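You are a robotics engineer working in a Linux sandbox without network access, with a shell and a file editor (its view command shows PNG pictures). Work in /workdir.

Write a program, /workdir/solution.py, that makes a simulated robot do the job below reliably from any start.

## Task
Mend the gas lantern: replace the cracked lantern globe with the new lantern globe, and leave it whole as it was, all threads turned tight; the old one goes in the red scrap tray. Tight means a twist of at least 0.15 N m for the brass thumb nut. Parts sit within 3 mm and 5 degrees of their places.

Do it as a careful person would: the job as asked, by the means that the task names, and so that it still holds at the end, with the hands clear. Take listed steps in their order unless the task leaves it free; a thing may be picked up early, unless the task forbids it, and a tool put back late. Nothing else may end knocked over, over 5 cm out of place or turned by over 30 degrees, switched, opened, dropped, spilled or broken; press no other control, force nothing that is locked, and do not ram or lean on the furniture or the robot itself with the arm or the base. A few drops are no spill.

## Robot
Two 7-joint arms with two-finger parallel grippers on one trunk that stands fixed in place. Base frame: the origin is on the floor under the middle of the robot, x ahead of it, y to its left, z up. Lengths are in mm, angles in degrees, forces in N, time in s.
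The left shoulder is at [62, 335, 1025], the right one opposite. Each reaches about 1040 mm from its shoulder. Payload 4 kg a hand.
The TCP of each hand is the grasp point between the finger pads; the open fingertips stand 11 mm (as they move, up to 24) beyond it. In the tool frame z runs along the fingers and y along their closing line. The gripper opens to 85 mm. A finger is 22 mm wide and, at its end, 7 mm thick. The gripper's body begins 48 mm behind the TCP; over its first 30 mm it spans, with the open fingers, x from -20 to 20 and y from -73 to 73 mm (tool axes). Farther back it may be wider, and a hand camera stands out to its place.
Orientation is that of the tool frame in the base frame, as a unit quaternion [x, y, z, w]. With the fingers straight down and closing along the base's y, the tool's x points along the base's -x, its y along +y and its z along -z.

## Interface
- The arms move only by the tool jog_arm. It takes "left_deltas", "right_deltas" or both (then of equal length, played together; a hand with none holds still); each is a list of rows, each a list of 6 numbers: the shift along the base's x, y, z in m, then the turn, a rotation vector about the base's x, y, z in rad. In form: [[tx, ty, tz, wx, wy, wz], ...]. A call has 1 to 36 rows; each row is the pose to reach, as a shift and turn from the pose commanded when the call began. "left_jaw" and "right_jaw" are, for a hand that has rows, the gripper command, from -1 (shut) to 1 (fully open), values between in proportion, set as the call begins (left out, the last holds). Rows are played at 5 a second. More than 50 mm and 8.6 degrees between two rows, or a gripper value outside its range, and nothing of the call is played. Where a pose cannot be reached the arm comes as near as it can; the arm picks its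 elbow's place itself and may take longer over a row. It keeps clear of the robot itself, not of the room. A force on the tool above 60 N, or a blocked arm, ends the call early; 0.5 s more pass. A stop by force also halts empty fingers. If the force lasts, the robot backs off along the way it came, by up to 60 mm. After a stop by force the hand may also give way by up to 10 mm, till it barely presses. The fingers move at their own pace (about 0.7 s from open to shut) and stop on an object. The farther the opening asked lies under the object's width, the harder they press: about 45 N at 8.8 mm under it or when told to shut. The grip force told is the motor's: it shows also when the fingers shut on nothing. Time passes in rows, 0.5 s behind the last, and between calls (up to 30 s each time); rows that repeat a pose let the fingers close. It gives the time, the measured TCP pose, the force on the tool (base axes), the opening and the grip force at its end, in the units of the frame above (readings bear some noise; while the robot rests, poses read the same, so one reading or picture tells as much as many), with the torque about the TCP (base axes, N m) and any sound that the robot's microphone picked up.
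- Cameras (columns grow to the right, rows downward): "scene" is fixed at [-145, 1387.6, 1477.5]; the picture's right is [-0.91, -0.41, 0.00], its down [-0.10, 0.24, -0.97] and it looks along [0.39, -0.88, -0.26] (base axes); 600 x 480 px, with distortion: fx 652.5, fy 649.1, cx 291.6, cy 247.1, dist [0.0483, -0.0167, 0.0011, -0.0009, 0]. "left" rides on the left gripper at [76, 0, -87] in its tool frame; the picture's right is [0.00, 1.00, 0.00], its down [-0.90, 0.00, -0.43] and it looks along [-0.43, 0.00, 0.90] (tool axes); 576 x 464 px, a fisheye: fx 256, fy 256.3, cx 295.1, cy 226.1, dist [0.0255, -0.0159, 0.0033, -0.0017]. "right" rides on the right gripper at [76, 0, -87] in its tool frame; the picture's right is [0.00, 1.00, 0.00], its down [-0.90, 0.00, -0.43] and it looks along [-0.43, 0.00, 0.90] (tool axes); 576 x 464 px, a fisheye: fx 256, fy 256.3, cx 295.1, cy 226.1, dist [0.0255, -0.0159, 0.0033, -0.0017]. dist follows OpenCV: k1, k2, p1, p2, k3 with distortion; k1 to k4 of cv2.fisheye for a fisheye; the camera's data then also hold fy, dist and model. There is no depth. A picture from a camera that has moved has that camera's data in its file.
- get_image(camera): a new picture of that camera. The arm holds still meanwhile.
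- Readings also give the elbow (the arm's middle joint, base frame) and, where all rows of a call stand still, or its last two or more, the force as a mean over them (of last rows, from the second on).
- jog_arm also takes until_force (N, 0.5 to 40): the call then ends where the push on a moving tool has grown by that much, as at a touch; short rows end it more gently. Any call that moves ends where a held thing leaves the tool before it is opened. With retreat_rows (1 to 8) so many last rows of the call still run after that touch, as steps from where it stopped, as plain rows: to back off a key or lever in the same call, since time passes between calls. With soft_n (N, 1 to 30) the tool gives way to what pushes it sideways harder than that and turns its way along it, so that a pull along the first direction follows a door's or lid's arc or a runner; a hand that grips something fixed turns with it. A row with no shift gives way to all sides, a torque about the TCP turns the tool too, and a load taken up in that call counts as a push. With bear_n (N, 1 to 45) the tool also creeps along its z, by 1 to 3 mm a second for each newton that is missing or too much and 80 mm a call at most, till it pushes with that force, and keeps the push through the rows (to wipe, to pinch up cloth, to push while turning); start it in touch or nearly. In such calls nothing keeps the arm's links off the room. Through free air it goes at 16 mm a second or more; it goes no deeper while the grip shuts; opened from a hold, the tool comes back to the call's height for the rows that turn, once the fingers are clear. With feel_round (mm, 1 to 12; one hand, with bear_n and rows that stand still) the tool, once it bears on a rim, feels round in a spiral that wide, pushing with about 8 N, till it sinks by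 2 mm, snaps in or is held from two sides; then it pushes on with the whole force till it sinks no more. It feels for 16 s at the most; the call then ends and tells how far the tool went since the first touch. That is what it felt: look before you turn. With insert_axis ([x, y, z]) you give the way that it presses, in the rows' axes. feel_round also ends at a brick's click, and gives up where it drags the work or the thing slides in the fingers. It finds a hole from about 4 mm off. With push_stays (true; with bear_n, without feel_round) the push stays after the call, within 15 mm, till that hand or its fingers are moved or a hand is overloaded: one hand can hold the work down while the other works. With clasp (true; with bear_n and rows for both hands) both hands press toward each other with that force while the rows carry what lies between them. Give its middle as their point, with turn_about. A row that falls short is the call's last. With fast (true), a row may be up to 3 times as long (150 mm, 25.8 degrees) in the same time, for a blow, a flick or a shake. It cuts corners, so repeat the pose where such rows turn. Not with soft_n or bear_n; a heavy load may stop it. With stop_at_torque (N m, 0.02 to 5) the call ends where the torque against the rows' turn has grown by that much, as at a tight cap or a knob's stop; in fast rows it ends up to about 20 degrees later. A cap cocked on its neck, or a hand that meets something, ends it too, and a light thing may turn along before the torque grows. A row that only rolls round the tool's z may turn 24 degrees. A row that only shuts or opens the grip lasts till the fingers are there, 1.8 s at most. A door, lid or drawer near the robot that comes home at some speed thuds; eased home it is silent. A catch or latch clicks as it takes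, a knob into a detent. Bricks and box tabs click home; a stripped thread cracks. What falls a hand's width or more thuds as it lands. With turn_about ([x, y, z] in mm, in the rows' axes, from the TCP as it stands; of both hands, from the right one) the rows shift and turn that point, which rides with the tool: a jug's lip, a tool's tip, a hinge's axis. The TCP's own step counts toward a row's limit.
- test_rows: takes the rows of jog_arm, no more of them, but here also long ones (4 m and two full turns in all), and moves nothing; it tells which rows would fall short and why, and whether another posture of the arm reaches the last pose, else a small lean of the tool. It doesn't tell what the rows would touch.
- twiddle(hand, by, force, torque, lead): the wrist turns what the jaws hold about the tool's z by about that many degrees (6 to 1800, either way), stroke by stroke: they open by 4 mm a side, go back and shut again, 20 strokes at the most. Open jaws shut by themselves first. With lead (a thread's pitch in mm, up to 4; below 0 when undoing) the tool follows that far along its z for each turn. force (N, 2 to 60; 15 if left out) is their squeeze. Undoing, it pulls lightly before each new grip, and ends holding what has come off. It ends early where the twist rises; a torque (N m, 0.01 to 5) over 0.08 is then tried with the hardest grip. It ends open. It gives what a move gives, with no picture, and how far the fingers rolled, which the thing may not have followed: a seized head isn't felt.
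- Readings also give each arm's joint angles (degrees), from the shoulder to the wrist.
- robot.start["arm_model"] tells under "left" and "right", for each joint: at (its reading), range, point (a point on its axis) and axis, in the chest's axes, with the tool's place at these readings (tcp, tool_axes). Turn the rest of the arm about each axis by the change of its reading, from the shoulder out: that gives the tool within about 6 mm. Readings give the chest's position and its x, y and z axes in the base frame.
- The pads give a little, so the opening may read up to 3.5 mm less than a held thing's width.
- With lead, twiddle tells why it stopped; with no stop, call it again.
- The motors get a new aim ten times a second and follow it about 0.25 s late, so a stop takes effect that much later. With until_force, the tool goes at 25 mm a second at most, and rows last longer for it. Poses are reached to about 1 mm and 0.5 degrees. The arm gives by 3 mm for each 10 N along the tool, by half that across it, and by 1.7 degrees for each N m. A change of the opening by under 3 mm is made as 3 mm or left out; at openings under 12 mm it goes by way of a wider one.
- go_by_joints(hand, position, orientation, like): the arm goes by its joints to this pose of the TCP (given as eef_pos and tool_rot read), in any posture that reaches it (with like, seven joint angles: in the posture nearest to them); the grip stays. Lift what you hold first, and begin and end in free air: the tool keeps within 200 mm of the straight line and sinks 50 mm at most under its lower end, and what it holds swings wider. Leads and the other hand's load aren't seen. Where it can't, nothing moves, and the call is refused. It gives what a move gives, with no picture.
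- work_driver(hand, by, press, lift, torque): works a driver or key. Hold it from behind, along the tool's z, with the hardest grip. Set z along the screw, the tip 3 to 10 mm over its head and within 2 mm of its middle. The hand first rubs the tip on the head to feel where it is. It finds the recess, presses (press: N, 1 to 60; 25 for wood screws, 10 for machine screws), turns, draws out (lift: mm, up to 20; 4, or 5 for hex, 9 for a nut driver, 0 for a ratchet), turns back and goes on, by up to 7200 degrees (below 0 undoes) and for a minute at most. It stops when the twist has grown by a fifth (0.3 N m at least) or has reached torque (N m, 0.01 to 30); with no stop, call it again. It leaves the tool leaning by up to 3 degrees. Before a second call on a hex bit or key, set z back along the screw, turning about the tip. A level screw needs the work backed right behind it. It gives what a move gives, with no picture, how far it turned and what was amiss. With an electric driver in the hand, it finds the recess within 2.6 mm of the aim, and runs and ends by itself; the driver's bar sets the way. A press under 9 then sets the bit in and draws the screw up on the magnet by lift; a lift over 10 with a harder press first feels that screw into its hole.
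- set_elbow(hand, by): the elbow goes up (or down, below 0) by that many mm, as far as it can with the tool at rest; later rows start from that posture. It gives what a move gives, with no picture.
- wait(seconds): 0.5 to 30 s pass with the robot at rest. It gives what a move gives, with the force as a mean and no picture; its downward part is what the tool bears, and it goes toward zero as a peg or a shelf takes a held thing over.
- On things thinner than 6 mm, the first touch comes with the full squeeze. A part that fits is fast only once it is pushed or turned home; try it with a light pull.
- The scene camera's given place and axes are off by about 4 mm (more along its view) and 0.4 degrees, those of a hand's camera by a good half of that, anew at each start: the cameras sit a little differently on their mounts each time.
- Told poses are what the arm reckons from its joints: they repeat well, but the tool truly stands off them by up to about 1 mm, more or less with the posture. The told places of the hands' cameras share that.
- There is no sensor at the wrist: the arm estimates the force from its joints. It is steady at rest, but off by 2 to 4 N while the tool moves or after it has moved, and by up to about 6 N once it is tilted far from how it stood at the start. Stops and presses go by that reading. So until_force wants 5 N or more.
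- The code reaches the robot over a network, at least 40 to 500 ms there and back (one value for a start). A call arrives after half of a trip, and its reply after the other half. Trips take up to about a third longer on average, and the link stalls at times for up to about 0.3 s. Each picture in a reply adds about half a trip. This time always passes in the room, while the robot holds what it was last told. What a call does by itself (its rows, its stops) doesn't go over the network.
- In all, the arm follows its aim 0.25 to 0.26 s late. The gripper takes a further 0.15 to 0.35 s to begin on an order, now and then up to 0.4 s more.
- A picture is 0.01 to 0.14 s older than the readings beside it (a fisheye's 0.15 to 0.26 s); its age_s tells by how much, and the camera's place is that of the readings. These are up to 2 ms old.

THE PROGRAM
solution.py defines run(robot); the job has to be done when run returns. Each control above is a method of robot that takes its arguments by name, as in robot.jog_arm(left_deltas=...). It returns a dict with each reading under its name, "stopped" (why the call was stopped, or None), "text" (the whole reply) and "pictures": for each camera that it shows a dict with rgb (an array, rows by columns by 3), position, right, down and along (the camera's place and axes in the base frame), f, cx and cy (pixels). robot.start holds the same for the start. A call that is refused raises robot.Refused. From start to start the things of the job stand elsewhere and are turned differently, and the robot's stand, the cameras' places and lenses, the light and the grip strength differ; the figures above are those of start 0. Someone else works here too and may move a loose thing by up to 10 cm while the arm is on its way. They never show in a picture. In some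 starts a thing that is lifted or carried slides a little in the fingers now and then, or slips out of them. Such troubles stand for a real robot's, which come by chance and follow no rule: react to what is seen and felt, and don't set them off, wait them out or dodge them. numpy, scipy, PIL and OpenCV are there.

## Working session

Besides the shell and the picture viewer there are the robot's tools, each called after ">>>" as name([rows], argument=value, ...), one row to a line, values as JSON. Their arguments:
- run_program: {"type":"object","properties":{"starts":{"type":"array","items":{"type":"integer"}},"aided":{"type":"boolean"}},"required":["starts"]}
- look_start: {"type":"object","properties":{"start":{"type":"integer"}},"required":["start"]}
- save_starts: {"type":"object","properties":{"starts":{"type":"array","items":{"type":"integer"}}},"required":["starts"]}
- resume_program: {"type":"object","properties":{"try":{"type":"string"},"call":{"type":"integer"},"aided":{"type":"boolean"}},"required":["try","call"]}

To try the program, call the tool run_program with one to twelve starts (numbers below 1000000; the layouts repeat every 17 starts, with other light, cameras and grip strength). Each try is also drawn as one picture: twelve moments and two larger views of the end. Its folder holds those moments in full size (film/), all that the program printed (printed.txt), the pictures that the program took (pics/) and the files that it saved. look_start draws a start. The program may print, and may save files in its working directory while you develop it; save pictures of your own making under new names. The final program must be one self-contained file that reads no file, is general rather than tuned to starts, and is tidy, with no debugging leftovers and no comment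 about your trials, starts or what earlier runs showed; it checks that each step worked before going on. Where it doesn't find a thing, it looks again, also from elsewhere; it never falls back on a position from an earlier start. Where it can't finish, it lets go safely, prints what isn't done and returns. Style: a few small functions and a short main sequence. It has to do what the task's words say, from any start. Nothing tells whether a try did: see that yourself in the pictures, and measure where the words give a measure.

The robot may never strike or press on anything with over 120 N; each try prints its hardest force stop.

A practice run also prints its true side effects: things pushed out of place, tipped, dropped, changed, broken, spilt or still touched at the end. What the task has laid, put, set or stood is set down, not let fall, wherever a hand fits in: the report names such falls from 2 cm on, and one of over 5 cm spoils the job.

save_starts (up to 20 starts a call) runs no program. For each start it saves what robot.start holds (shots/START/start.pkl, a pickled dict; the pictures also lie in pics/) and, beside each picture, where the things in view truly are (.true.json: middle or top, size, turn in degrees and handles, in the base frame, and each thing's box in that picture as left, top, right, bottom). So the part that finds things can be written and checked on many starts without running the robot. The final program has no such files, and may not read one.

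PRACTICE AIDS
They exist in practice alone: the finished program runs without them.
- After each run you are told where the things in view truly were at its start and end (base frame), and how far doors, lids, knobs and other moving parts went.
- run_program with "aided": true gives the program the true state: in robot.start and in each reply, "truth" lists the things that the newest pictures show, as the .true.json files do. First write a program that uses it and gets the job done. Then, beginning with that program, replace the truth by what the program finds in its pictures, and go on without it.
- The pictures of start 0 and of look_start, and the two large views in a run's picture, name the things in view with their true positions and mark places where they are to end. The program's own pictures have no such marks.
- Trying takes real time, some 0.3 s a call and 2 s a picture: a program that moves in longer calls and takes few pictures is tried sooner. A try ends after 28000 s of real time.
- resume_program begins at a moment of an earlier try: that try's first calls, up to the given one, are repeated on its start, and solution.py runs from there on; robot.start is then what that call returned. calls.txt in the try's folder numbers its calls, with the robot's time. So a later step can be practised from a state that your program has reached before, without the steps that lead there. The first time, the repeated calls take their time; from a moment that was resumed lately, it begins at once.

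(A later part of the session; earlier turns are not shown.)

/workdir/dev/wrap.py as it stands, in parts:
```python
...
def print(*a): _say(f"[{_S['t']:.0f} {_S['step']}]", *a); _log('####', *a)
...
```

View /workdir/runs/042_start2008/film.png

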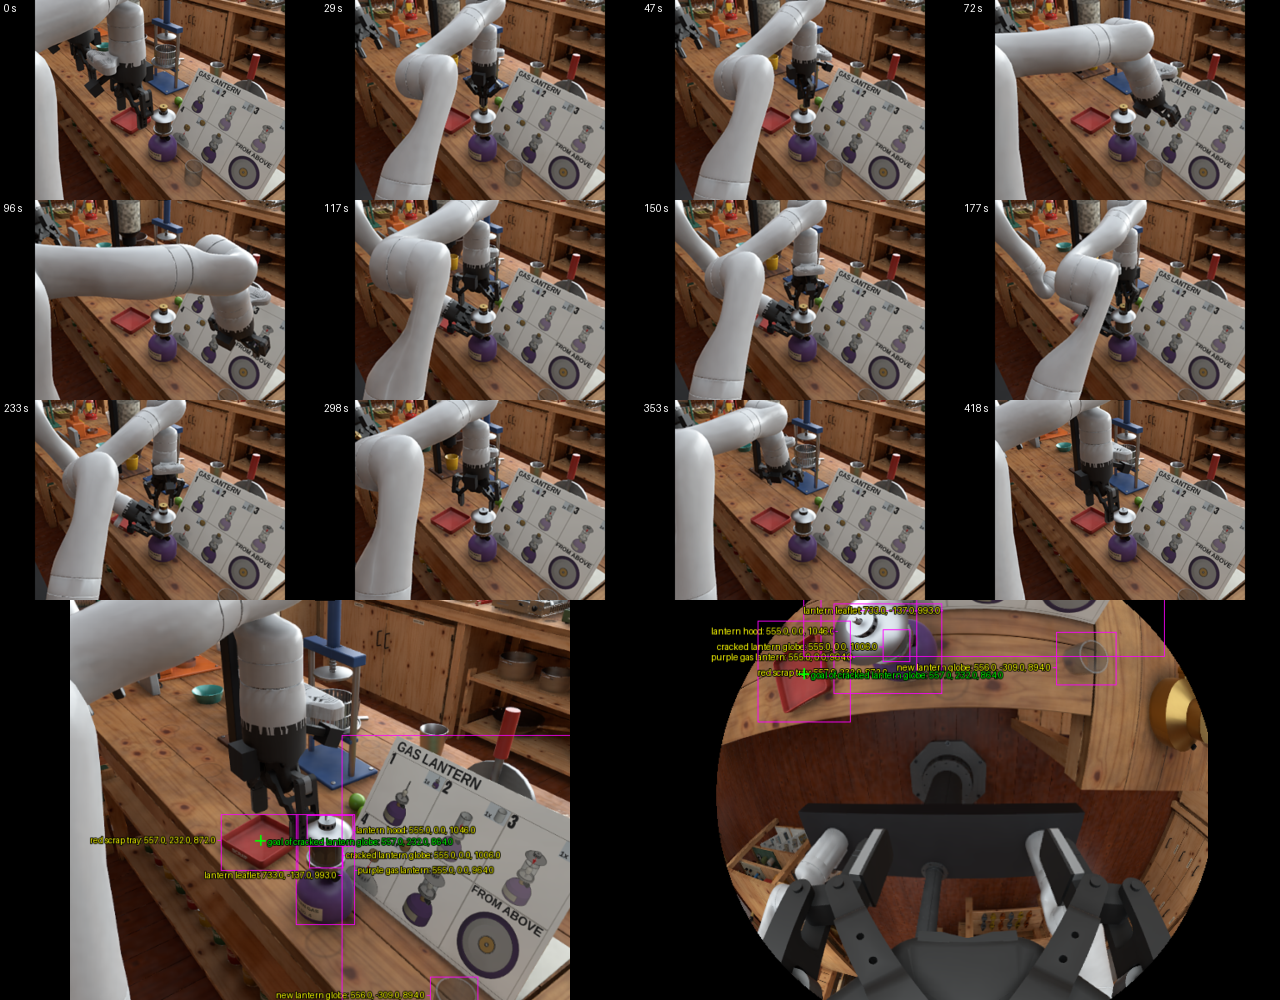

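```bash
cd /workdir; ls runs/042_start2008/pics | grep png | tr '\n' ' '; echo; sed -n 118,132p runs/042_start2011/calls.txt; ls runs/042_start2011/pics | grep png | tr '\n' ' '; cat runs/042_start2008/pics/000_right.json | head -50; echo; grep -n "" runs/041_start117/log.txt | sed -n '/== take_off_nut/,/== park hood/p' | cut -c1-170 | sed -n 25,100p
```

```text
000_left.png 000_right.png 000_scene.png 007_right.png 010_right.png 017_right.png 020_right.png 023_right.png 025_right.png 028_right.png 030_right.png 033_right.png 037_right.png 039_right.png 041_right.png 044_right.png 046_right.png 050_right.png 055_right.png 069_right.png 074_right.png 077_right.png 081_right.png 084_right.png 089_right.png 092_right.png 159_right.png 161_right.png 163_right.png 165_right.png 167_right.png 169_right.png 172_right.png 174_right.png 176_right.png 183_right.png 185_right.png 187_right.png 189_right.png 191_right.png 193_right.png 196_right.png 198_right.png 202_right.png 204_right.png 206_right.png 208_right.png 210_right.png 213_right.png 215_right.png 217_right.png 221_right.png 223_right.png 225_right.png 228_right.png 230_right.png 232_right.png 234_right.png 236_right.png 240_right.png 243_right.png 245_right.png 247_right.png 249_right.png 251_right.png 253_right.png 255_right.png 260_right.png 262_right.png 264_right.png 266_right.png 268_right.png 270_right.png 272_right.png 274_right.png 
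118 241.0 s jog_arm
119 246.7 s jog_arm
120 248.0 s jog_arm
121 253.8 s jog_arm
122 255.8 s jog_arm
123 257.2 s jog_arm
124 258.1 s jog_arm
125 263.4 s jog_arm
126 263.5 s get_image
127 267.1 s jog_arm
128 267.3 s get_image
129 268.4 s jog_arm
130 268.6 s get_image
131 270.2 s jog_arm
132 270.3 s get_image
000_left.png 000_right.png 000_scene.png 007_right.png 010_right.png 017_right.png 020_right.png 022_right.png 025_right.png 027_right.png 030_right.png 032_right.png 036_right.png 038_right.png 041_right.png 043_right.png 047_right.png 052_right.png 065_right.png 070_right.png 074_right.png 077_right.png 081_right.png 085_right.png 089_right.png 155_right.png 157_right.png 159_right.png 161_right.png 163_right.png 165_right.png 168_right.png 170_right.png 172_right.png 179_right.png 181_right.png 183_right.png 185_right.png 187_right.png 189_right.png 192_right.png 194_right.png 198_right.png 200_right.png 202_right.png 204_right.png 206_right.png 209_right.png 211_right.png 213_right.png 217_right.png 219_right.png 221_right.png 223_right.png 226_right.png 228_right.png 230_right.png 232_right.png 237_right.png 239_right.png 241_right.png 243_right.png 245_right.png 247_right.png 249_right.png 251_right.png 256_right.png 258_right.png 260_right.png 262_right.png 264_right.png 266_right.png 269_right.png 271_right.png {"position": [273.5, -141.7, 1295.2], "right": [0.0002, 1.0, -0.0002], "down": [0.9025, -0.0001, 0.4306], "along": [0.4306, -0.0003, -0.9025], "f": 256.0, "cx": 295.1, "cy": 226.1, "fy": 256.3, "dist": [0.0255, -0.0159, 0.0033, -0.0017], "model": "fisheye", "age_s": 0.234}
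93:    top tip [554.8  -0.4 859.7] 1.14 
94:c60 104.1 l [523.4  44.2 999.8] h125 l-66 w 85.3 F [ 2.7 -2.6  2.5] j [  28   25   24  131 -120   59  -30]   
95:c61 105.0 r [ 492.3  -43.1 1127.8] h34 l0 w 84.8 F [-0.4 -1.2  0.2] j [36 30  4 52 -2 99  2]   
96:  pic 19 call 62
97:    top 0 [554.6  -0.  859.7] 0.70 
98:    top 1 [554.9   0.2 859.7] 0.66 
99:    top 2 [554.5  -0.  859.7] 1.24 
100:    top tip [554.5  -0.1 859.7] 1.11 
101:c63 106.6 l [ 523.2   44.4 1000.1] h125 l-66 w 85.3 F [ 2.7 -2.7  2.6] j [  28   25   24  131 -120   59  -30]   
102:c64 107.5 r [ 492.1  -42.3 1128. ] h34 l0 w 84.8 F [-0.3 -0.7  1.1] j [35 30  4 52 -2 98  2]   
103:  pic 20 call 65
104:    top 0 [554.6  -0.  859.7] 0.71 
105:    top 1 [554.6  -0.  859.7] 0.67 
106:    top 2 [554.6  -0.  859.7] 1.27 
107:    top tip [554.6  -0.1 859.7] 1.15 
108:c66 109.4 l [552.8   2.2 976.9] h125 l-66 w 85.3 F [ 2.7 -0.6  1.6] j [  32   31   22  126 -127   56  -29]   
109:c67 111.4 l [553.3   2.9 977.7] h125 l-66 w 69.7 F [ 3.5 -0.8  2.6] j [  32   31   22  126 -127   56  -29]   
110:c68 112.3 r [ 491.   -42.7 1127.9] h34 l0 w 84.8 F [-0.1 -0.9  0.7] j [35 29  4 52 -2 98  2]   
111:  pic 21 call 69
112:    top 0 [554.6   0.1 859.7] 0.68 
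113:    top 1 [554.6   0.  859.7] 0.65 
114:    top 2 [554.5   0.  859.7] 1.22 
115:    top tip [554.5  -0.  859.7] 1.14 
116:    sight nut (5, 5, 6) [ 554.5   -0.  1058.3] 1.39 
117:c70 114.2 r [ 554.2   -0.4 1126.7] h34 l-0 w 46.8 F [-0.5 -1.  -0.6] j [ 35  46   5  21  -3 113   2]   
118:c71 115.1 r [ 555.1   -0.  1125.7] h34 l0 w 46.8 F [-0.2 -1.8 -0.3] j [ 35  46   5  21  -3 112   2]   
119:  pic 22 call 72
120:    sight nut (12, 12, 0) [ 554.9    0.1 1058.3] 1.11 
121:c73 116.3 r [ 555.    -0.  1125.8] h34 l0 w 46.8 F [-0.2 -1.7 -0.3] j [ 35  46   5  21  -3 112   2]   
122:c74 119.8 r [ 554.3    0.  1085.2] h34 l0 w 46.8 F [0.3 0.6 0. ] j [ 35  43   4  36  -3 101   2] {'until_force': 6}  
123:c75 121.3 r [ 554.2    0.  1085.4] h34 l0 w 27.6 F [0.3 0.9 2.6] j [ 35  43   4  36  -3 101   2]   
124:c76 122.7 r [ 554.2    0.  1085. ] h34 l0 w 38.0 F [-0.1  0.2 -0.1] j [ 35  43   4  36  -3 101   2]   
125:c77 125.9 r [ 554.1    0.3 1084. ] h-116 l-0 w 38.0 F [1.6 0.2 0.6] j [  43   44   31   37  -22  103 -140]   
126:c78 127.4 r [ 554.5   -0.2 1084.7] h-116 l-0 w 26.5 F [ 2.3 -0.1  1.1] j [  43   44   31   37  -22  103 -140]   
127:c79 133.3 r [ 553.8    0.1 1085.7] h-176 l-0 w 26.0 F [-0.5 -0.9  0.1] j [ 27  44 -21  36  15 102 145]   
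128:c80 134.6 r [ 554.2    0.2 1085.9] h-176 l0 w 26.0 F [-0.6 -1.2 -7.7] j [ 27  44 -21  36  15 102 145]   
129:c81 135.5 r [ 554.     0.5 1085.7] h-176 l-0 w 26.0 F [-1.  -1.5  0.5] j [ 27  44 -21  36  15 102 145]   
130:c82 136.8 r [ 554.1    0.5 1085.9] h-176 l-0 w 38.0 F [-0.5 -1.   0.5] j [ 27  44 -21  36  15 102 145]   
131:c83 142.5 r [ 553.9    0.5 1085.3] h-116 l-0 w 38.0 F [-1.1 -1.4  1.6] j [  44   44   34   37  -24  104 -140]   
132:c84 144.0 r [ 554.3    0.3 1085.4] h-116 l-0 w 27.6 F [ 0.5 -1.7  1.7] j [  44   44   34   37  -24  104 -140]   
133:c85 149.9 r [ 554.1    0.1 1086.3] h-176 l-0 w 27.6 F [ 1.  -0.3  0.5] j [ 28  44 -19  36  13 101 145]   
134:c86 151.2 r [ 554.6    0.1 1086.6] h-176 l-0 w 27.6 F [ 0.8 -0.6 -7.9] j [ 28  44 -19  35  13 102 145]   
135:c87 152.2 r [ 554.2    0.  1086.3] h-176 l-0 w 27.6 F [ 1.4 -0.1  0. ] j [ 28  44 -19  36  13 101 145]   
136:c88 153.4 r [ 554.2    0.1 1086.6] h-176 l-0 w 38.5 F [ 0.9  0.1 -0.3] j [ 28  44 -19  36  13 101 145]   
137:c89 159.2 r [ 553.6   -0.1 1086.1] h-116 l-0 w 38.5 F [0.2 0.1 1.8] j [  44   44   36   37  -25  104 -139]   
138:c90 160.7 r [ 554.    -0.2 1086.4] h-116 l-0 w 27.6 F [ 1.5 -0.2  2.8] j [  44   44   36   37  -25  104 -139]   
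139:c91 166.6 r [ 553.7    0.2 1087.3] h-176 l-0 w 27.6 F [ 0.2 -1.3 -1. ] j [ 29  44 -16  36  11 102 146]   
140:c92 167.9 r [ 554.5    0.2 1087.7] h-176 l-0 w 27.6 F [ 0.  -1.8 -8.9] j [ 29  44 -16  35  11 102 146]   
141:c93 168.8 r [ 554.3    0.3 1087.3] h-176 l-0 w 27.6 F [-0.6 -2.  -1. ] j [ 29  44 -16  36  11 102 146]   
142:c94 170.1 r [ 554.4    0.3 1087.5] h-176 l-0 w 38.5 F [ 0.  -2.  -0.8] j [ 29  44 -16  36  11 102 146]   
143:c95 175.8 r [ 554.3    0.3 1087.1] h-116 l-0 w 38.5 F [ 0.4  0.1 -0.5] j [  45   44   37   37  -26  104 -139]   
144:c96 177.3 r [ 554.4    0.5 1087.3] h-116 l-0 w 26.0 F [ 1.6 -0.1 -0.1] j [  45   44   37   37  -26  104 -139]   
145:c97 183.2 r [ 554.3    0.2 1088.3] h-176 l-0 w 26.0 F [ 1.1 -0.8  0.3] j [ 30  43 -13  35   9 102 147]   
146:c98 184.5 r [ 554.3   -0.1 1088.8] h-176 l-0 w 26.0 F [ 2.  -0.8 -8.1] j [ 30  43 -13  35   9 102 147]   
147:c99 185.4 r [ 554.5    0.1 1088.4] h-176 l-0 w 26.0 F [ 2.3 -0.4 -0.4] j [ 30  43 -13  35   9 102 147]   
148:c100 186.7 r [ 553.7   -0.2 1088.5] h-176 l-0 w 38.0 F [ 1.  -1.  -0.6] j [ 29  43 -13  36   9 101 147]   
149:c101 192.5 r [ 554.1   -0.1 1087.9] h-116 l-0 w 38.0 F [-1.8  0.4  0.6] j [  45   44   39   37  -28  104 -138]   
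150:c102 194.0 r [ 554.2    0.1 1088. ] h-116 l-0 w 27.6 F [-0.4  0.4  0.4] j [  45   44   39   37  -28  104 -138]   
151:c103 199.9 r [ 554.     0.2 1088.6] h-176 l-0 w 27.6 F [0.1 0.6 0.6] j [ 30  43 -11  35   8 102 148]   
152:c104 201.2 r [ 554.4    0.2 1089.2] h-176 l-0 w 27.6 F [ 0.2  0.1 -7.5] j [ 30  43 -11  35   8 102 148]   
153:c105 202.1 r [ 553.9    0.2 1088.6] h-176 l-0 w 27.6 F [ 0.5  0.  -0.1] j [ 30  43 -11  36   8 102 147]   
154:c106 203.4 r [ 554.    -0.  1088.8] h-176 l-0 w 38.5 F [-0.8 -0.8  0. ] j [ 30  43 -11  36   7 102 148]   
155:c107 209.3 r [ 553.8    0.3 1088.6] h-116 l-0 w 38.5 F [0.9 0.1 0.4] j [  46   45   41   36  -29  105 -138]   
156:c108 210.6 r [ 554.2    0.2 1088.7] h-116 l-0 w 27.6 F [ 2.  -0.3  0.9] j [  46   45   41   36  -29  105 -138]   
157:c109 216.5 r [ 553.9    0.2 1089.6] h-176 l-0 w 27.6 F [-1.3 -1.7  1.4] j [ 31  43 -10  35   7 102 148]   
158:c110 217.8 r [ 554.4    0.2 1090. ] h-176 l-0 w 27.6 F [-1.9 -2.4 -6.6] j [ 31  43 -10  35   7 102 148]   
159:c111 218.7 r [ 553.9   -0.  1089.7] h-176 l-0 w 27.6 F [-0.2 -1.3  1. ] j [ 30  43 -10  35   7 102 148]   
160:c112 220.0 r [ 553.9   -0.  1089.9] h-176 l-0 w 38.5 F [-1.2 -1.3  0.9] j [ 30  43 -10  35   7 102 148]   
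161:c113 225.9 r [ 554.2   -0.2 1089.7] h-116 l-0 w 38.5 F [ 0.  -1.3 -0.9] j [  46   45   45   36  -32  106 -137]   
162:c114 227.2 r [ 554.1   -0.3 1089.7] h-116 l-0 w 26.0 F [-0.7 -0.8 -0.9] j [  46   45   45   36  -32  106 -137]   
163:c115 233.1 r [ 554.    -0.1 1090.8] h-175 l-0 w 26.0 F [ 0.3 -0.2  2.4] j [ 32  43  -6  35   4 102 149]   
164:c116 234.4 r [ 554.3   -0.  1090.8] h-176 l-0 w 26.0 F [-0.1 -0.7 -5.2] j [ 32  43  -6  35   4 102 149]   
165:c117 235.3 r [ 554.4    0.1 1090.8] h-176 l-0 w 26.0 F [-0.5 -0.8  1. ] j [ 32  43  -6  35   4 102 149]   
166:c118 236.6 r [ 554.2    0.1 1089.9] h-176 l-0 w 38.0 F [ 0.2 -0.6  0.9] j [ 32  43  -6  35   4 102 149]   
167:c119 242.5 r [ 553.8    0.5 1090.1] h-116 l-0 w 37.7 F [ 0.1 -0.7  0.7] j [  47   46   46   36  -33  106 -137]   
168:c120 243.8 r [ 554.1   -0.1 1090.3] h-116 l0 w 27.6 F [-0.2 -0.2  0.7] j [  47   46   46   36  -33  106 -137]   
```

```bash
cd /workdir; python - <<'E'
import cv2,numpy as np
def im(p): 
    a=cv2.imread(p); cv2.putText(a,p.split('start')[1].replace('/pics',''),(5,20),0,.6,(0,255,0),2); return a
r1=[im(f'runs/042_start2008/pics/{n}_right.png') for n in ('092','159','161')]
r2=[im(f'runs/042_start2011/pics/{n}_right.png') for n in ('089','155','157')]
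cv2.imwrite('dev/v.png',np.vstack([np.hstack(r1),np.hstack(r2)]))
E
sed -n 168,200p runs/041_start117/log.txt | cut -c1-170
```

```text
c120 243.8 r [ 554.1   -0.1 1090.3] h-116 l0 w 27.6 F [-0.2 -0.2  0.7] j [  47   46   46   36  -33  106 -137]   
c121 249.7 r [ 553.7   -0.2 1090.7] h-176 l-0 w 27.6 F [-1.2  0.5 -0.9] j [ 32  42  -5  36   3 101 149]   
c122 251.0 r [ 554.     0.  1094.8] h-176 l-0 w 27.6 F [-1.2 -0.1 -1.2] j [ 32  43  -5  34   3 102 149]   
c123 252.3 r [ 554.    -0.1 1094.7] h-176 l-0 w 47.3 F [-1.2 -0.2 -0.8] j [ 32  43  -5  34   3 102 149]   
c124 253.2 r [ 553.7    0.1 1127.9] h-176 l-0 w 47.3 F [-0.1  0.5 -0.1] j [ 33  46  -5  23   3 111 150]   
c125 258.5 r [ 471.2 -237.9 1128.2] h13 l0 w 85.3 F [ 1.4 -0.1  1.3] j [33 15 30 75 -8 91  8]   
  pic 23 call 126
    sight new globe (130, 150, 0) [ 553.4 -310.2  859.7] 0.96 
c127 261.6 r [ 490.7  -42.1 1127. ] h35 l-0 w 85.3 F [ 0.2 -0.4  0.6] j [ 44  30  22  53 -11  99   8]   
  pic 24 call 128
    top 0 [554.1  -0.5 859.7] 0.69 
    top 1 [554.2  -0.5 859.7] 0.82 
    top 2 [554.1  -0.4 859.7] 1.11 
    top tip [554.1  -0.4 859.7] 1.13 
    sight nut (5, 5, 6) [ 554.    -0.5 1064.6] 1.43 
c129 266.8 r [ 554.7   -0.7 1128.7] h-110 l0 w 47.3 F [-0.3 -0.4  0.8] j [  42   48   43   22  -34  115 -136]   
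c130 267.8 r [ 553.9   -0.9 1131.3] h-110 l0 w 47.3 F [-0.5 -0.5  0.8] j [  41   47   43   21  -34  116 -136]   
  pic 25 call 131
    sight nut (12, 12, 0) [ 554.2   -0.7 1064.6] 1.43 
c132 269.0 r [ 553.9   -0.8 1131.3] h-110 l0 w 47.3 F [-0.6 -0.5  1. ] j [  41   47   43   21  -34  116 -136]   
c133 272.6 r [ 554.2   -0.  1091.3] h-110 l-0 w 47.3 F [-1.  -0.4 -0.5] j [  47   46   47   36  -33  106 -131] {'until_force': 6}  
c134 274.1 r [ 553.8    0.1 1091.7] h-110 l0 w 27.6 F [-1.3 -0.6  0.9] j [  47   46   47   36  -33  106 -131]   
  pic 26 call 135
    sight nut (3, 3, 0) [ 553.7   -0.5 1064.3] 1.48 
    gauge nut [-0.3 -0.1  0. ] True
c136 276.8 r [ 553.9    0.1 1113.7] h-110 l0 w 27.6 F [-0.9 -0.2 -0.3] j [  44   46   46   28  -34  112 -133] {'until_force': 6}  
c137 277.7 r [ 554.3   -0.7 1118.1] h-110 l0 w 27.6 F [-1.  -0.6 -0.9] j [  44   47   46   27  -34  113 -133]   
c138 280.8 r [ 554.8 -209.   908.8] h-110 l-0 w 27.6 F [-0.4 -0.8  0. ] j [ 41  40  47  87 -31  67 -98]   
c139 283.5 r [ 554.1 -209.   887.4] h-110 l0 w 27.6 F [0.5 0.4 0.9] j [ 40  41  46  89 -32  64 -97] {'until_force': 6} STOP 
c140 284.8 r [ 554.  -209.   887.4] h-110 l0 w 27.6 F [0.6 0.6 0.6] j [ 40  41  46  89 -32  64 -98] {'until_force': 6} STOP 
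    lower nut [   0.4 -209.6    0. ] 0.3 signed 0.3
c141 286.1 r [ 554.  -208.9  887.4] h-110 l0 w 47.3 F [0.7 0.8 0.5] j [ 40  41  46  89 -32  64 -98]   
c142 288.4 r [ 554.3 -209.1 1128.5] h-110 l0 w 47.3 F [-0.3 -0.5  0.4] j [  37   32   49   56  -24  101 -107]   
```

View /workdir/dev/v.png

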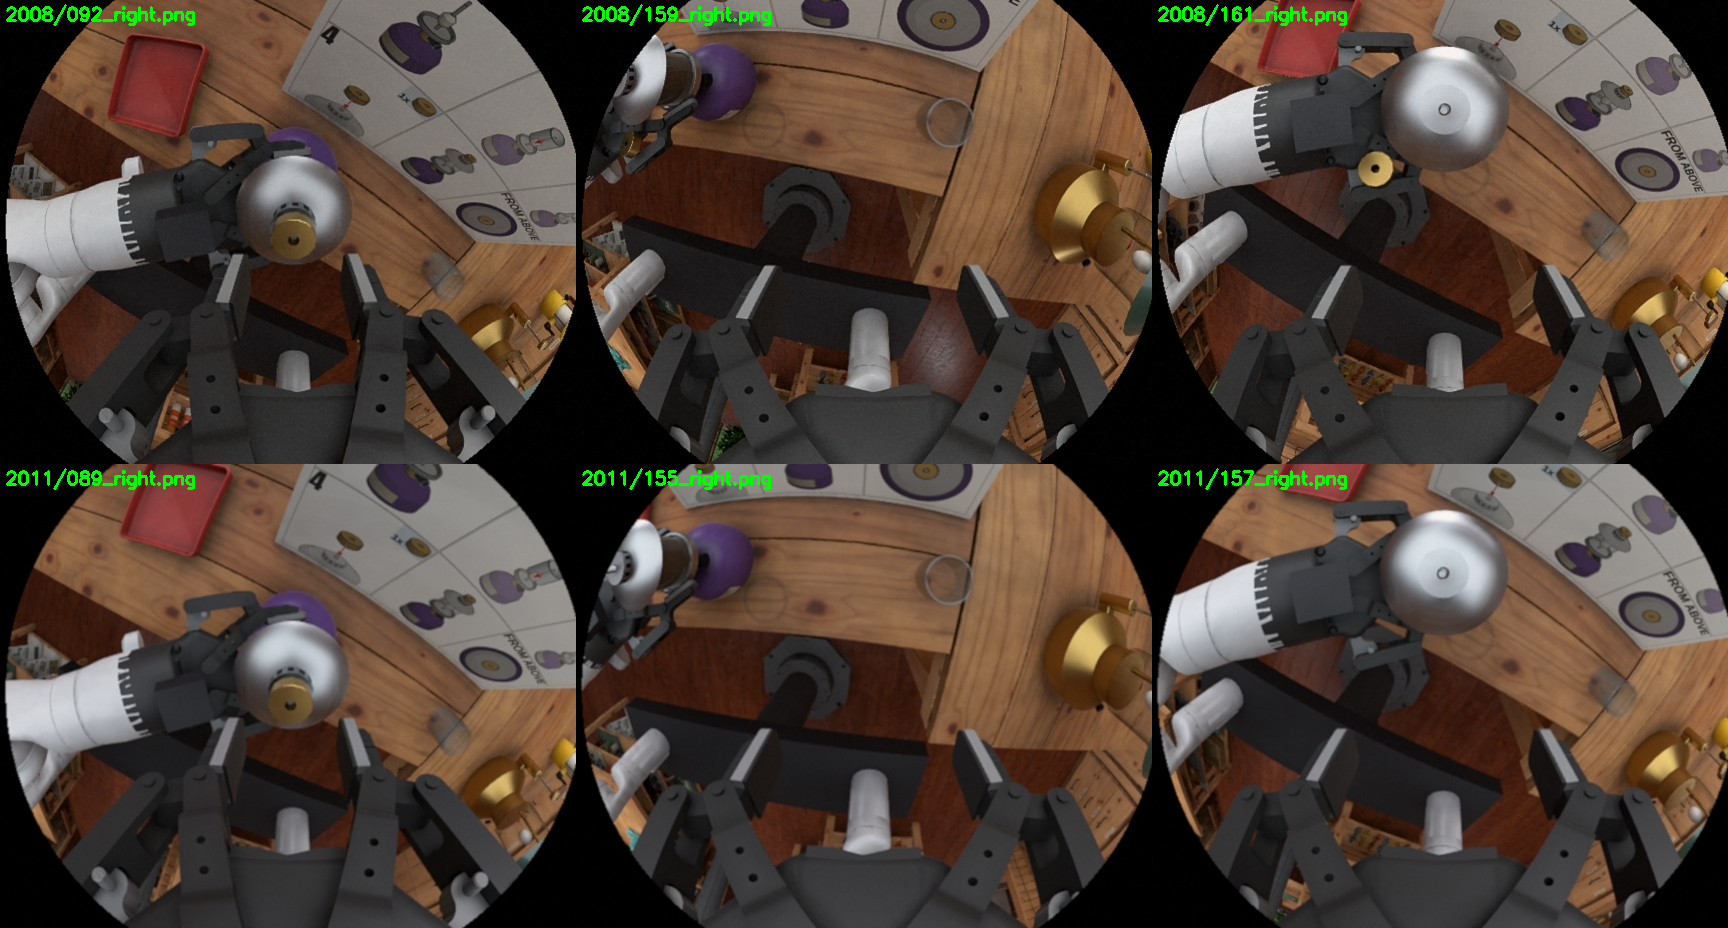

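```bash
cd /workdir; cat dev/prog.py dev/wrap.py > solution.py
```

```text
(no output)
```

>>> run_program(starts=[2008,2011,2004,2012,2006], aided=true)

```text
start 2008: the program ran to its end; ended at 708 s after 338 calls; force stops 0; side effects: none; picture: runs/043_start2008/film.png
truly, at the start (base frame, mm): new lantern globe middle [557.0, -166.0, 894.0], turned -47.0 degrees; lantern hood middle [555.0, 0.0, 1046.0], turned -90.0 degrees; brass thumb nut middle [555.0, 0.0, 1066.0], turned -90.0 degrees; cracked lantern globe middle [555.0, 0.0, 1006.0], turned -90.0 degrees; red scrap tray top [557.0, 232.0, 864.0], turned -77.0 degrees; purple gas lantern middle [555.0, 0.0, 964.0], turned -90.0 degrees; red scrap tray middle [557.0, 232.0, 872.0], turned -77.0 degrees
truly, at the end (base frame, mm): new lantern globe middle [556.0, -1.0, 1006.0], turned -48.0 degrees; lantern hood middle [555.0, -1.0, 1046.0], turned -91.0 degrees; brass thumb nut middle [555.0, 0.0, 1066.0], turned 89.0 degrees; cracked lantern globe middle [554.0, 227.0, 898.0], turned -91.0 degrees; red scrap tray top [557.0, 232.0, 864.0], turned -77.0 degrees; purple gas lantern middle [555.0, 0.0, 964.0], turned -90.0 degrees; lantern leaflet middle [733.0, -137.0, 993.0], turned -89.0 degrees; red scrap tray middle [557.0, 232.0, 872.0], turned -77.0 degrees
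truly, parts that move: roti press handle turns from 0 (shut) to 80 (open) degrees: -0 at the start, -0 to -0 on the way, -0 at the end; pressure lamp air pump slides from 0 (shut) to 35 (open) mm: -0 at the start, -0 to -0 on the way, -0 at the end; pressure lamp spark button slides from 0 (shut) to 4 (open) mm: -0 at the start, -0 to -0 on the way, -0 at the end; pressure lamp fuel valve turns from 0 (shut) to 120 (open) degrees: 0 at the start, 0 to 0 on the way, 0 at the end; coconut press plate slides from 0 (shut) to 122 (open) mm: 0 at the start, 0 to 0 on the way, 0 at the end
[708 withdraw ] cam [-1.1  0.1  3.4] bench 859.8 pics 64 margins [(0.23, 'new globe', 40), (0.24, 'cracked globe', 34)] cpu 19

start 2011: the program ran to its end; ended at 692 s after 337 calls; force stops 0; side effects: none; picture: runs/043_start2011/film.png
truly, at the start (base frame, mm): new lantern globe middle [554.0, -237.0, 894.0], turned -109.0 degrees; lantern hood middle [555.0, -50.0, 1046.0], turned -90.0 degrees; brass thumb nut middle [555.0, -50.0, 1066.0], turned -90.0 degrees; cracked lantern globe middle [555.0, -50.0, 1006.0], turned -90.0 degrees; red scrap tray top [640.0, 184.0, 864.0], turned -84.0 degrees; purple gas lantern middle [555.0, -50.0, 964.0], turned -90.0 degrees; red scrap tray middle [640.0, 184.0, 872.0], turned -84.0 degrees
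truly, at the end (base frame, mm): new lantern globe middle [557.0, -51.0, 1006.0], turned -109.0 degrees; lantern hood middle [556.0, -51.0, 1046.0], turned -88.0 degrees; brass thumb nut middle [556.0, -50.0, 1066.0], turned 73.0 degrees; cracked lantern globe middle [632.0, 178.0, 898.0], turned -90.0 degrees; red scrap tray top [640.0, 184.0, 864.0], turned -84.0 degrees; purple gas lantern middle [556.0, -50.0, 964.0], turned -90.0 degrees; lantern leaflet middle [744.0, -180.0, 993.0], turned -90.0 degrees
truly, parts that move: roti press handle turns from 0 (shut) to 80 (open) degrees: -0 at the start, -0 to -0 on the way, -0 at the end; pressure lamp air pump slides from 0 (shut) to 35 (open) mm: -0 at the start, -0 to -0 on the way, -0 at the end; pressure lamp spark button slides from 0 (shut) to 4 (open) mm: -0 at the start, -0 to -0 on the way, -0 at the end; coconut press plate slides from 0 (shut) to 122 (open) mm: 0 at the start, 0 to 0 on the way, 0 at the end; coconut press screw wheel turns from 0 (shut) to 360 (open) degrees: 0 at the start, 0 to 0 on the way, 0 at the end; pressure lamp fuel valve turns from 0 (shut) to 120 (open) degrees: 0 at the start, 0 to 0 on the way, 0 at the end
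[692 withdraw ] cam [-0.5  2.3  2.4] bench 860.0 pics 64 margins [(0.15, 'hood', 30), (0.22, 'cracked globe', 33)] cpu 13

start 2004: the program ran to its end; ended at 755 s after 339 calls; force stops 0; side effects: none; picture: runs/043_start2004/film.png
truly, at the start (base frame, mm): new lantern globe middle [543.0, -119.0, 894.0], turned -150.0 degrees; lantern hood middle [555.0, 0.0, 1046.0], turned -90.0 degrees; brass thumb nut middle [555.0, 0.0, 1066.0], turned -90.0 degrees; cracked lantern globe middle [555.0, 0.0, 1006.0], turned -90.0 degrees; red scrap tray top [534.0, 160.0, 864.0], turned -93.0 degrees; red scrap tray middle [534.0, 160.0, 872.0], turned -93.0 degrees; purple gas lantern middle [555.0, 0.0, 964.0], turned -90.0 degrees
truly, at the end (base frame, mm): new lantern globe middle [556.0, 0.0, 1006.0], turned -145.0 degrees; lantern hood middle [556.0, 0.0, 1046.0], turned -83.0 degrees; brass thumb nut middle [556.0, 1.0, 1066.0], turned 93.0 degrees; cracked lantern globe middle [529.0, 154.0, 898.0], turned -93.0 degrees; red scrap tray top [534.0, 160.0, 864.0], turned -93.0 degrees; purple gas lantern middle [556.0, 1.0, 964.0], turned -90.0 degrees; lantern leaflet middle [739.0, -134.0, 993.0], turned -92.0 degrees; red scrap tray middle [534.0, 160.0, 872.0], turned -93.0 degrees
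truly, parts that move: roti press handle turns from 0 (shut) to 80 (open) degrees: -0 at the start, -0 to -0 on the way, -0 at the end; pressure lamp air pump slides from 0 (shut) to 35 (open) mm: -0 at the start, -0 to -0 on the way, -0 at the end; pressure lamp spark button slides from 0 (shut) to 4 (open) mm: -0 at the start, -0 to -0 on the way, -0 at the end; pressure lamp fuel valve turns from 0 (shut) to 120 (open) degrees: 0 at the start, 0 to 0 on the way, 0 at the end
[755 withdraw ] cam [-3.1  0.8  2. ] bench 859.8 pics 65 margins [(0.12, 'hood', 31), (0.19, 'new globe', 28)] cpu 19

start 2012: the program ran to its end; ended at 872 s after 483 calls; force stops 0; side effects: none; picture: runs/043_start2012/film.png
truly, at the start (base frame, mm): new lantern globe middle [560.0, -248.0, 894.0], turned -122.0 degrees; lantern hood middle [555.0, -100.0, 1046.0], turned -90.0 degrees; brass thumb nut middle [555.0, -100.0, 1066.0], turned -90.0 degrees; cracked lantern globe middle [555.0, -100.0, 1006.0], turned -90.0 degrees; red scrap tray top [617.0, 120.0, 864.0], turned -127.0 degrees; purple gas lantern middle [555.0, -100.0, 964.0], turned -90.0 degrees; red scrap tray middle [617.0, 120.0, 872.0], turned -127.0 degrees
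truly, at the end (base frame, mm): new lantern globe middle [555.0, -101.0, 1006.0], turned -119.0 degrees; lantern hood middle [555.0, -100.0, 1046.0], turned -95.0 degrees; brass thumb nut middle [555.0, -99.0, 1066.0], turned 2.0 degrees; cracked lantern globe middle [613.0, 116.0, 898.0], turned -90.0 degrees; red scrap tray top [617.0, 120.0, 864.0], turned -127.0 degrees; purple gas lantern middle [555.0, -99.0, 964.0], turned -90.0 degrees; lantern leaflet middle [733.0, -234.0, 993.0], turned -88.0 degrees
truly, parts that move: roti press handle turns from 0 (shut) to 80 (open) degrees: -0 at the start, -0 to -0 on the way, -0 at the end; pressure lamp air pump slides from 0 (shut) to 35 (open) mm: -0 at the start, -0 to -0 on the way, -0 at the end; pressure lamp spark button slides from 0 (shut) to 4 (open) mm: -0 at the start, -0 to -0 on the way, -0 at the end; coconut press plate slides from 0 (shut) to 122 (open) mm: 0 at the start, 0 to 0 on the way, 0 at the end; pressure lamp fuel valve turns from 0 (shut) to 120 (open) degrees: 0 at the start, 0 to 0 on the way, 0 at the end
[366 seat new globe] Mishap: the new globe is no longer where it was.
[468 screw_on_nut ] TCP [   0.  -114.3   66.6]
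[468 screw_on_nut ] Mishap: the nut slipped out.
[530 screw_on_nut ] TCP [   1.  -174.7   49.6]
[530 screw_on_nut ] Mishap: the nut slipped out.
[567 screw_on_nut ] TCP [   0.1 -114.2  121.4]
[567 screw_on_nut ] Mishap: the nut slipped out.
[872 withdraw ] cam [-1.5 -0.4  3.7] bench 858.9 pics 101 margins [(0.18, 'hood', 32), (0.18, 'new globe', 46)] cpu 24

start 2006: the program ran to its end; ended at 790 s after 417 calls; force stops 0; side effects: none; picture: runs/043_start2006/film.png
truly, at the start (base frame, mm): new lantern globe middle [477.0, -134.0, 894.0], turned -145.0 degrees; lantern hood middle [505.0, 0.0, 1046.0], turned -90.0 degrees; brass thumb nut middle [505.0, 0.0, 1066.0], turned -90.0 degrees; cracked lantern globe middle [505.0, 0.0, 1006.0], turned -90.0 degrees; red scrap tray top [596.0, 181.0, 864.0], turned -101.0 degrees; purple gas lantern middle [505.0, 0.0, 964.0], turned -90.0 degrees; red scrap tray middle [596.0, 181.0, 872.0], turned -101.0 degrees; lantern leaflet middle [694.0, -130.0, 993.0], turned -90.0 degrees
truly, at the end (base frame, mm): new lantern globe middle [503.0, -2.0, 1006.0], turned -145.0 degrees; lantern hood middle [502.0, -2.0, 1046.0], turned -156.0 degrees; brass thumb nut middle [502.0, -2.0, 1066.0], turned -109.0 degrees; cracked lantern globe middle [586.0, 178.0, 898.0], turned -82.0 degrees; red scrap tray top [596.0, 181.0, 864.0], turned -101.0 degrees; purple gas lantern middle [502.0, -2.0, 964.0], turned -91.0 degrees; lantern leaflet middle [694.0, -130.0, 993.0], turned -90.0 degrees
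truly, parts that move: roti press handle turns from 0 (shut) to 80 (open) degrees: -0 at the start, -0 to -0 on the way, -0 at the end; pressure lamp air pump slides from 0 (shut) to 35 (open) mm: -0 at the start, -0 to -0 on the way, -0 at the end; pressure lamp spark button slides from 0 (shut) to 4 (open) mm: -0 at the start, -0 to -0 on the way, -0 at the end; pressure lamp fuel valve turns from 0 (shut) to 120 (open) degrees: 0 at the start, 0 to 0 on the way, 0 at the end; coconut press plate slides from 0 (shut) to 122 (open) mm: 0 at the start, 0 to 0 on the way, 0 at the end; coconut press screw wheel turns from 0 (shut) to 360 (open) degrees: 0 at the start, 0 to 0 on the way, 0 at the end
[412 seat hood] TCP [   0.7 -111.7  224.3]
[412 seat hood] Mishap: the hood slipped out.
[480 screw_on_nut ] TCP [   0.1 -111.2  189.4]
[480 screw_on_nut ] Mishap: the nut slipped out.
[509 screw_on_nut ] Mishap: the right arm was stopped.
[790 withdraw ] cam [-2.2  1.  -0.2] bench 859.9 pics 84 margins [(0.1, 'hood', 50), (0.19, 'hood', 31)] cpu 22
```

```bash
cd /workdir; cat > dev/probe.py <<'E'
import numpy as np
def show(rep, tag):
    print(tag, rep.get('time_s'), 'R', rep.get('right_eef_pos'), 'w', rep.get('right_width'), 'F', rep.get('right_wrist_force'), 'M', rep.get('right_moment'), 'LF', rep.get('left_wrist_force'), rep.get('stopped'))
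    print('   ', [l for l in rep['text'].split('\n') if not l.startswith(('time_s','left_','right_','chest'))][:6])
    for t in rep.get('truth') or []:
        if 'centre' in t and ('nut' in t['name'] or 'gas' in t['name'] or 'new' in t['name']): print('    ', t['name'], t['centre'], 'tilt', t['tilt'])
def run(robot):
    show(robot.start, 'start')
    show(robot.get_image(camera='right'), 'pic')
E
cp dev/probe.py solution.py
```

```text
(no output)
```

>>> resume_program(try="runs/042_start2008", call=124, aided=true)

```text
start 2008: the program ran to its end; ended at 259 s after 1 calls; force stops 0; side effects: gl base is still touched; gl nut is still touched; picture: runs/044_start2008/film.png
truly, at the start (base frame, mm): new lantern globe middle [557.0, -166.0, 894.0], turned -47.0 degrees; lantern hood middle [555.0, 0.0, 1046.0], turned -90.0 degrees; brass thumb nut middle [555.0, 0.0, 1066.0], turned -90.0 degrees; cracked lantern globe middle [555.0, 0.0, 1006.0], turned -90.0 degrees; red scrap tray top [557.0, 232.0, 864.0], turned -77.0 degrees; purple gas lantern middle [555.0, 0.0, 964.0], turned -90.0 degrees; red scrap tray middle [557.0, 232.0, 872.0], turned -77.0 degrees
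truly, at the end (base frame, mm): new lantern globe middle [556.0, -309.0, 894.0], turned -47.0 degrees; lantern hood middle [555.0, 0.0, 1046.0], turned -90.0 degrees; brass thumb nut middle [555.0, -1.0, 1076.0], turned 147.0 degrees; cracked lantern globe middle [555.0, 0.0, 1006.0], turned -90.0 degrees; red scrap tray top [557.0, 232.0, 864.0], turned -77.0 degrees; purple gas lantern middle [555.0, 0.0, 965.0], turned -90.0 degrees; lantern leaflet middle [733.0, -137.0, 993.0], turned -89.0 degrees; red scrap tray middle [557.0, 232.0, 872.0], turned -77.0 degrees; green lime middle [819.0, 111.0, 880.0], turned 108.0 degrees; green lime middle [799.0, 166.0, 880.0], turned 108.0 degrees; roti press handle middle [890.0, -90.0, 1017.0], turned to -0.0 degrees (shut 0.0, open 80.0); green lime middle [819.0, 221.0, 880.0], turned 108.0 degrees
truly, parts that move: roti press handle turns from 0 (shut) to 80 (open) degrees: -0 at the start, -0 to -0 on the way, -0 at the end; pressure lamp air pump slides from 0 (shut) to 35 (open) mm: -0 at the start, -0 to -0 on the way, -0 at the end; pressure lamp spark button slides from 0 (shut) to 4 (open) mm: -0 at the start, -0 to -0 on the way, -0 at the end; pressure lamp fuel valve turns from 0 (shut) to 120 (open) degrees: 0 at the start, 0 to 0 on the way, 0 at the end
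start 258.2 R [554.9, -1.5, 1096.7] w 27.8 F [-0.4, 0.0, 0.3] M [0.07, -0.01, -0.04] LF [-3.7, -0.3, -1.8] None
    ["right joints allow a turn about the tool's z of: [340.0, -30.0]"]
     new lantern globe [556.0, -309.0, 894.0] tilt 0
     brass thumb nut [556.0, -1.0, 1077.0] tilt 0
     purple gas lantern [555.0, 0.0, 965.0] tilt 0
pic None R None w None F None M None LF None None
    ['taken']
     new lantern globe [556.0, -309.0, 894.0] tilt 0
     brass thumb nut [555.0, -1.0, 1076.0] tilt 0
     purple gas lantern [555.0, 0.0, 965.0] tilt 0
```

>>> resume_program(try="runs/042_start2008", call=125, aided=true)

```text
start 2008: the program ran to its end; ended at 260 s after 1 calls; force stops 0; side effects: gl base is still touched; gl nut is still touched; picture: runs/045_start2008/film.png
truly, at the start (base frame, mm): new lantern globe middle [557.0, -166.0, 894.0], turned -47.0 degrees; lantern hood middle [555.0, 0.0, 1046.0], turned -90.0 degrees; brass thumb nut middle [555.0, 0.0, 1066.0], turned -90.0 degrees; cracked lantern globe middle [555.0, 0.0, 1006.0], turned -90.0 degrees; red scrap tray top [557.0, 232.0, 864.0], turned -77.0 degrees; purple gas lantern middle [555.0, 0.0, 964.0], turned -90.0 degrees; red scrap tray middle [557.0, 232.0, 872.0], turned -77.0 degrees
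truly, at the end (base frame, mm): new lantern globe middle [556.0, -309.0, 894.0], turned -47.0 degrees; lantern hood middle [555.0, 0.0, 1046.0], turned -90.0 degrees; brass thumb nut middle [488.0, 18.0, 1020.0], turned 79.0 degrees; cracked lantern globe middle [555.0, 0.0, 1006.0], turned -90.0 degrees; purple gas lantern middle [555.0, 0.0, 965.0], turned -90.0 degrees; lantern leaflet middle [733.0, -137.0, 993.0], turned -89.0 degrees; red scrap tray middle [557.0, 232.0, 872.0], turned -77.0 degrees; green lime middle [819.0, 111.0, 880.0], turned 108.0 degrees; green lime middle [799.0, 166.0, 880.0], turned 108.0 degrees; roti press handle middle [890.0, -90.0, 1017.0], turned to -0.0 degrees (shut 0.0, open 80.0); green lime middle [819.0, 221.0, 880.0], turned 108.0 degrees
truly, parts that move: roti press handle turns from 0 (shut) to 80 (open) degrees: -0 at the start, -0 to -0 on the way, -0 at the end
start 259.4 R [554.7, -1.3, 1096.5] w 47.7 F [-0.5, 0.1, 0.8] M [0.07, -0.04, -0.05] LF [-2.4, 0.2, -2.2] None
    ["right joints allow a turn about the tool's z of: [340.0, -30.0]"]
     new lantern globe [556.0, -309.0, 894.0] tilt 0
     brass thumb nut [488.0, 18.0, 1020.0] tilt 27
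     purple gas lantern [555.0, 0.0, 965.0] tilt 0
pic None R None w None F None M None LF None None
    ['taken']
     new lantern globe [556.0, -309.0, 894.0] tilt 0
     brass thumb nut [488.0, 18.0, 1020.0] tilt 27
     purple gas lantern [555.0, 0.0, 965.0] tilt 0
```

>>> resume_program(try="runs/042_start2011", call=122, aided=true)

```text
start 2011: the program ran to its end; ended at 256 s after 1 calls; force stops 0; side effects: gl base is still touched; gl nut is still touched; picture: runs/046_start2011/film.png
truly, at the start (base frame, mm): new lantern globe middle [554.0, -237.0, 894.0], turned -109.0 degrees; lantern hood middle [555.0, -50.0, 1046.0], turned -90.0 degrees; brass thumb nut middle [555.0, -50.0, 1066.0], turned -90.0 degrees; cracked lantern globe middle [555.0, -50.0, 1006.0], turned -90.0 degrees; red scrap tray top [640.0, 184.0, 864.0], turned -84.0 degrees; purple gas lantern middle [555.0, -50.0, 964.0], turned -90.0 degrees; red scrap tray middle [640.0, 184.0, 872.0], turned -84.0 degrees
truly, at the end (base frame, mm): new lantern globe middle [554.0, -358.0, 894.0], turned -109.0 degrees; lantern hood middle [555.0, -50.0, 1046.0], turned -90.0 degrees; brass thumb nut middle [556.0, -50.0, 1076.0], turned 143.0 degrees; cracked lantern globe middle [555.0, -50.0, 1006.0], turned -90.0 degrees; red scrap tray top [640.0, 184.0, 864.0], turned -84.0 degrees; purple gas lantern middle [555.0, -50.0, 965.0], turned -90.0 degrees; lantern leaflet middle [744.0, -180.0, 993.0], turned -90.0 degrees; red scrap tray middle [640.0, 184.0, 872.0], turned -84.0 degrees; green lime middle [819.0, 61.0, 880.0], turned 108.0 degrees; green lime middle [799.0, 116.0, 880.0], turned 108.0 degrees; roti press handle middle [890.0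, -140.0, 1017.0], turned to -0.0 degrees (shut 0.0, open 80.0); green lime middle [819.0, 171.0, 880.0], turned 108.0 degrees
truly, parts that move: roti press handle turns from 0 (shut) to 80 (open) degrees: -0 at the start, -0 to -0 on the way, -0 at the end; pressure lamp air pump slides from 0 (shut) to 35 (open) mm: -0 at the start, -0 to -0 on the way, -0 at the end; pressure lamp spark button slides from 0 (shut) to 4 (open) mm: -0 at the start, -0 to -0 on the way, -0 at the end; pressure lamp fuel valve turns from 0 (shut) to 120 (open) degrees: 0 at the start, 0 to 0 on the way, 0 at the end
start 255.8 R [555.3, -50.2, 1095.1] w 27.7 F [-1.6, 0.0, 0.4] M [-0.09, -0.27, -0.06] LF [0.9, -1.4, 0.0] None
    ["right joints allow a turn about the tool's z of: [350.0, -30.0]"]
     new lantern globe [554.0, -358.0, 894.0] tilt 0
     brass thumb nut [556.0, -50.0, 1076.0] tilt 0
     purple gas lantern [555.0, -50.0, 965.0] tilt 0
pic None R None w None F None M None LF None None
    ['taken']
     new lantern globe [554.0, -358.0, 894.0] tilt 0
     brass thumb nut [556.0, -50.0, 1076.0] tilt 0
     purple gas lantern [555.0, -50.0, 965.0] tilt 0
```

```bash
cd /workdir; awk 'NR>=112 && NR<=200 {printf "%s:%s%s ", $1,$2,($4=="get_image"?"*":"")} END{print ""}' runs/042_start2004/calls.txt; echo;  awk 'NR>=112 && NR<=200 {printf "%s:%s%s ", $1,$2,($4=="get_image"?"*":"")} END{print ""}' runs/042_start2012/calls.txt; echo; awk 'NR>=112 && NR<=200 {printf "%s:%s%s ", $1,$2,($4=="get_image"?"*":"")} END{print ""}' runs/042_start2001/calls.txt; cat dev/exp6.py
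```

```text
112:234.7 113:235.7 114:236.8 115:242.8 116:244.1 117:250.1 118:251.4 119:252.4 120:254.0 121:259.9 122:261.5 123:267.4 124:268.8 125:270.3 126:271.4 127:276.7 128:277.0* 129:279.8 130:280.0* 131:284.8 132:285.7 133:286.0* 134:287.1 135:290.7 136:292.6 137:292.9* 138:294.4 139:295.8 140:296.8 141:298.4 142:299.6 143:300.9 144:302.3 145:304.5 146:306.9 147:311.3 148:311.6* 149:312.9 150:313.9 151:314.9 152:315.1* 153:317.6 154:318.5 155:318.8* 156:322.2 157:323.3 158:323.5* 159:324.8 160:325.7 161:326.0* 162:327.8 163:329.7 164:330.6 165:330.9* 166:332.7 167:333.6 168:333.9* 169:335.0 170:338.6 171:340.3 172:341.7 173:345.0 174:346.4 175:352.3 176:353.7 177:355.1 178:356.1 179:361.4 180:361.7* 181:364.4 182:364.7* 183:369.4 184:370.4 185:370.6* 186:371.8 187:375.3 188:377.4 189:377.6* 190:379.2 191:380.6 192:381.6 193:382.9 194:384.1 195:385.4 196:386.8 197:389.0 198:391.4 199:395.7 200:396.0* 

112:200.3 113:206.0 114:207.3 115:208.1 116:209.2 117:214.8 118:215.9 119:221.7 120:222.9 121:223.6 122:224.8 123:230.3 124:231.5 125:237.2 126:238.4 127:239.8 128:240.5 129:245.9 130:245.9* 131:248.7 132:248.8* 133:252.4 134:253.1 135:253.2* 136:254.0 137:257.4 138:259.4 139:259.5* 140:260.7 141:261.9 142:262.6 143:263.8 144:264.8 145:265.9 146:267.1 147:269.5 148:272.3 149:275.6 150:275.7* 151:276.7 152:277.5 153:278.2 154:278.3* 155:281.0 156:281.8 157:281.8* 158:285.0 159:285.7 160:285.8* 161:286.7 162:287.5 163:287.5* 164:289.1 165:290.9 166:291.7 167:291.8* 168:293.2 169:293.9 170:294.0* 171:294.8 172:298.2 173:300.2 174:301.4 175:304.4 176:305.7 177:311.5 178:312.7 179:313.8 180:314.7 181:320.0 182:320.2* 183:322.9 184:323.0* 185:326.6 186:327.4 187:327.5* 188:328.3 189:331.7 190:333.5 191:333.6* 192:334.9 193:336.0 194:336.8 195:338.1 196:339.1 197:340.4 198:341.8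 199:344.0 200:346.9 

112:205.0 113:206.3 114:212.1 115:213.4 116:219.3 117:220.7 118:221.6 119:223.1 120:228.8 121:230.1 122:236.2 123:237.5 124:238.4 125:239.8 126:245.5 127:247.1 128:253.0 129:254.3 130:255.3 131:256.7 132:262.4 133:264.0 134:269.9 135:271.2 136:272.6 137:273.5 138:279.2 139:279.5* 140:282.4 141:282.7* 142:287.0 143:288.0 144:288.2* 145:289.3 146:292.9 147:294.8 148:295.0* 149:296.6 150:297.9 151:298.8 152:300.2 153:301.3 154:302.6 155:304.0 156:306.5 157:309.1 158:313.0 159:313.2* 160:314.5 161:315.4 162:316.4 163:316.6* 164:319.2 165:320.2 166:320.4* 167:324.0 168:325.0 169:325.2* 170:326.4 171:327.4 172:327.7* 173:329.5 174:331.5 175:332.4 176:332.7* 177:334.4 178:335.3 179:335.5* 180:336.6 181:340.2 182:341.7 183:343.1 184:346.3 185:347.9 186:353.8 187:355.1 188:356.6 189:357.6 190:363.1 191:363.3* 192:366.8 193:367.1* 194:372.5 195:373.4 196:373.7* 197:374.8 198:378.3 199:380.3 200:380.6* 

def run(robot):
    p = _Proxy(robot); m = Mender.__new__(Mender); _S['m'] = m
    m.robot = p; m.left, m.right = Arm(p, 'left'), Arm(p, 'right'); m.camera_error = np.array(CAM); m.in_hand = np.zeros(3); m.blocked = []
    m.lantern = np.array(LANTERN); m.tray = np.array(TRAY); m.places = {part: m.lantern + up(part.seat) for part in (NUT, HOOD, OLD_GLOBE)}
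    m.places[NEW_GLOBE] = np.array(GLOBE); m.right.lost = NUT
    _spot = Mender.spot_nut
    def spot(s):
        r = _spot(s); t = _T['brass thumb nut']; print('spot', (r[0] - s.lantern)[:2].round(), r[1] and round(r[1]), 'true', (np.array(t['centre']) - s.lantern)[:2].round(), t['tilt']); return r
    Mender.spot_nut = spot
    if not m.attempt(m.take_off_nut): return
    for d in DROPS:
        arm = m.right
        try:
            m.let_go(); m.take(NUT, m.lantern + up(NUT.seat))
            top = m.lantern + up(ROD + HEADROOM); away = (m.held_place() - top) * [1, 1, 0]; away /= np.linalg.norm(away)
            arm.go(m.tcp_for(m.route(NUT, m.held_place(), m.lantern + up(NUT.seat))))
            arm.go(m.tcp_for(top + away * (d - 8)))
            arm.move(away * 16, jaw=60, step=4)
        except Mishap as e: print(e)
        print('DROP', d); arm.load = None; arm.lost = NUT; m.places[NUT] = m.lantern + up(NUT.seat)
        if not m.attempt(m.take_off_nut): return
```

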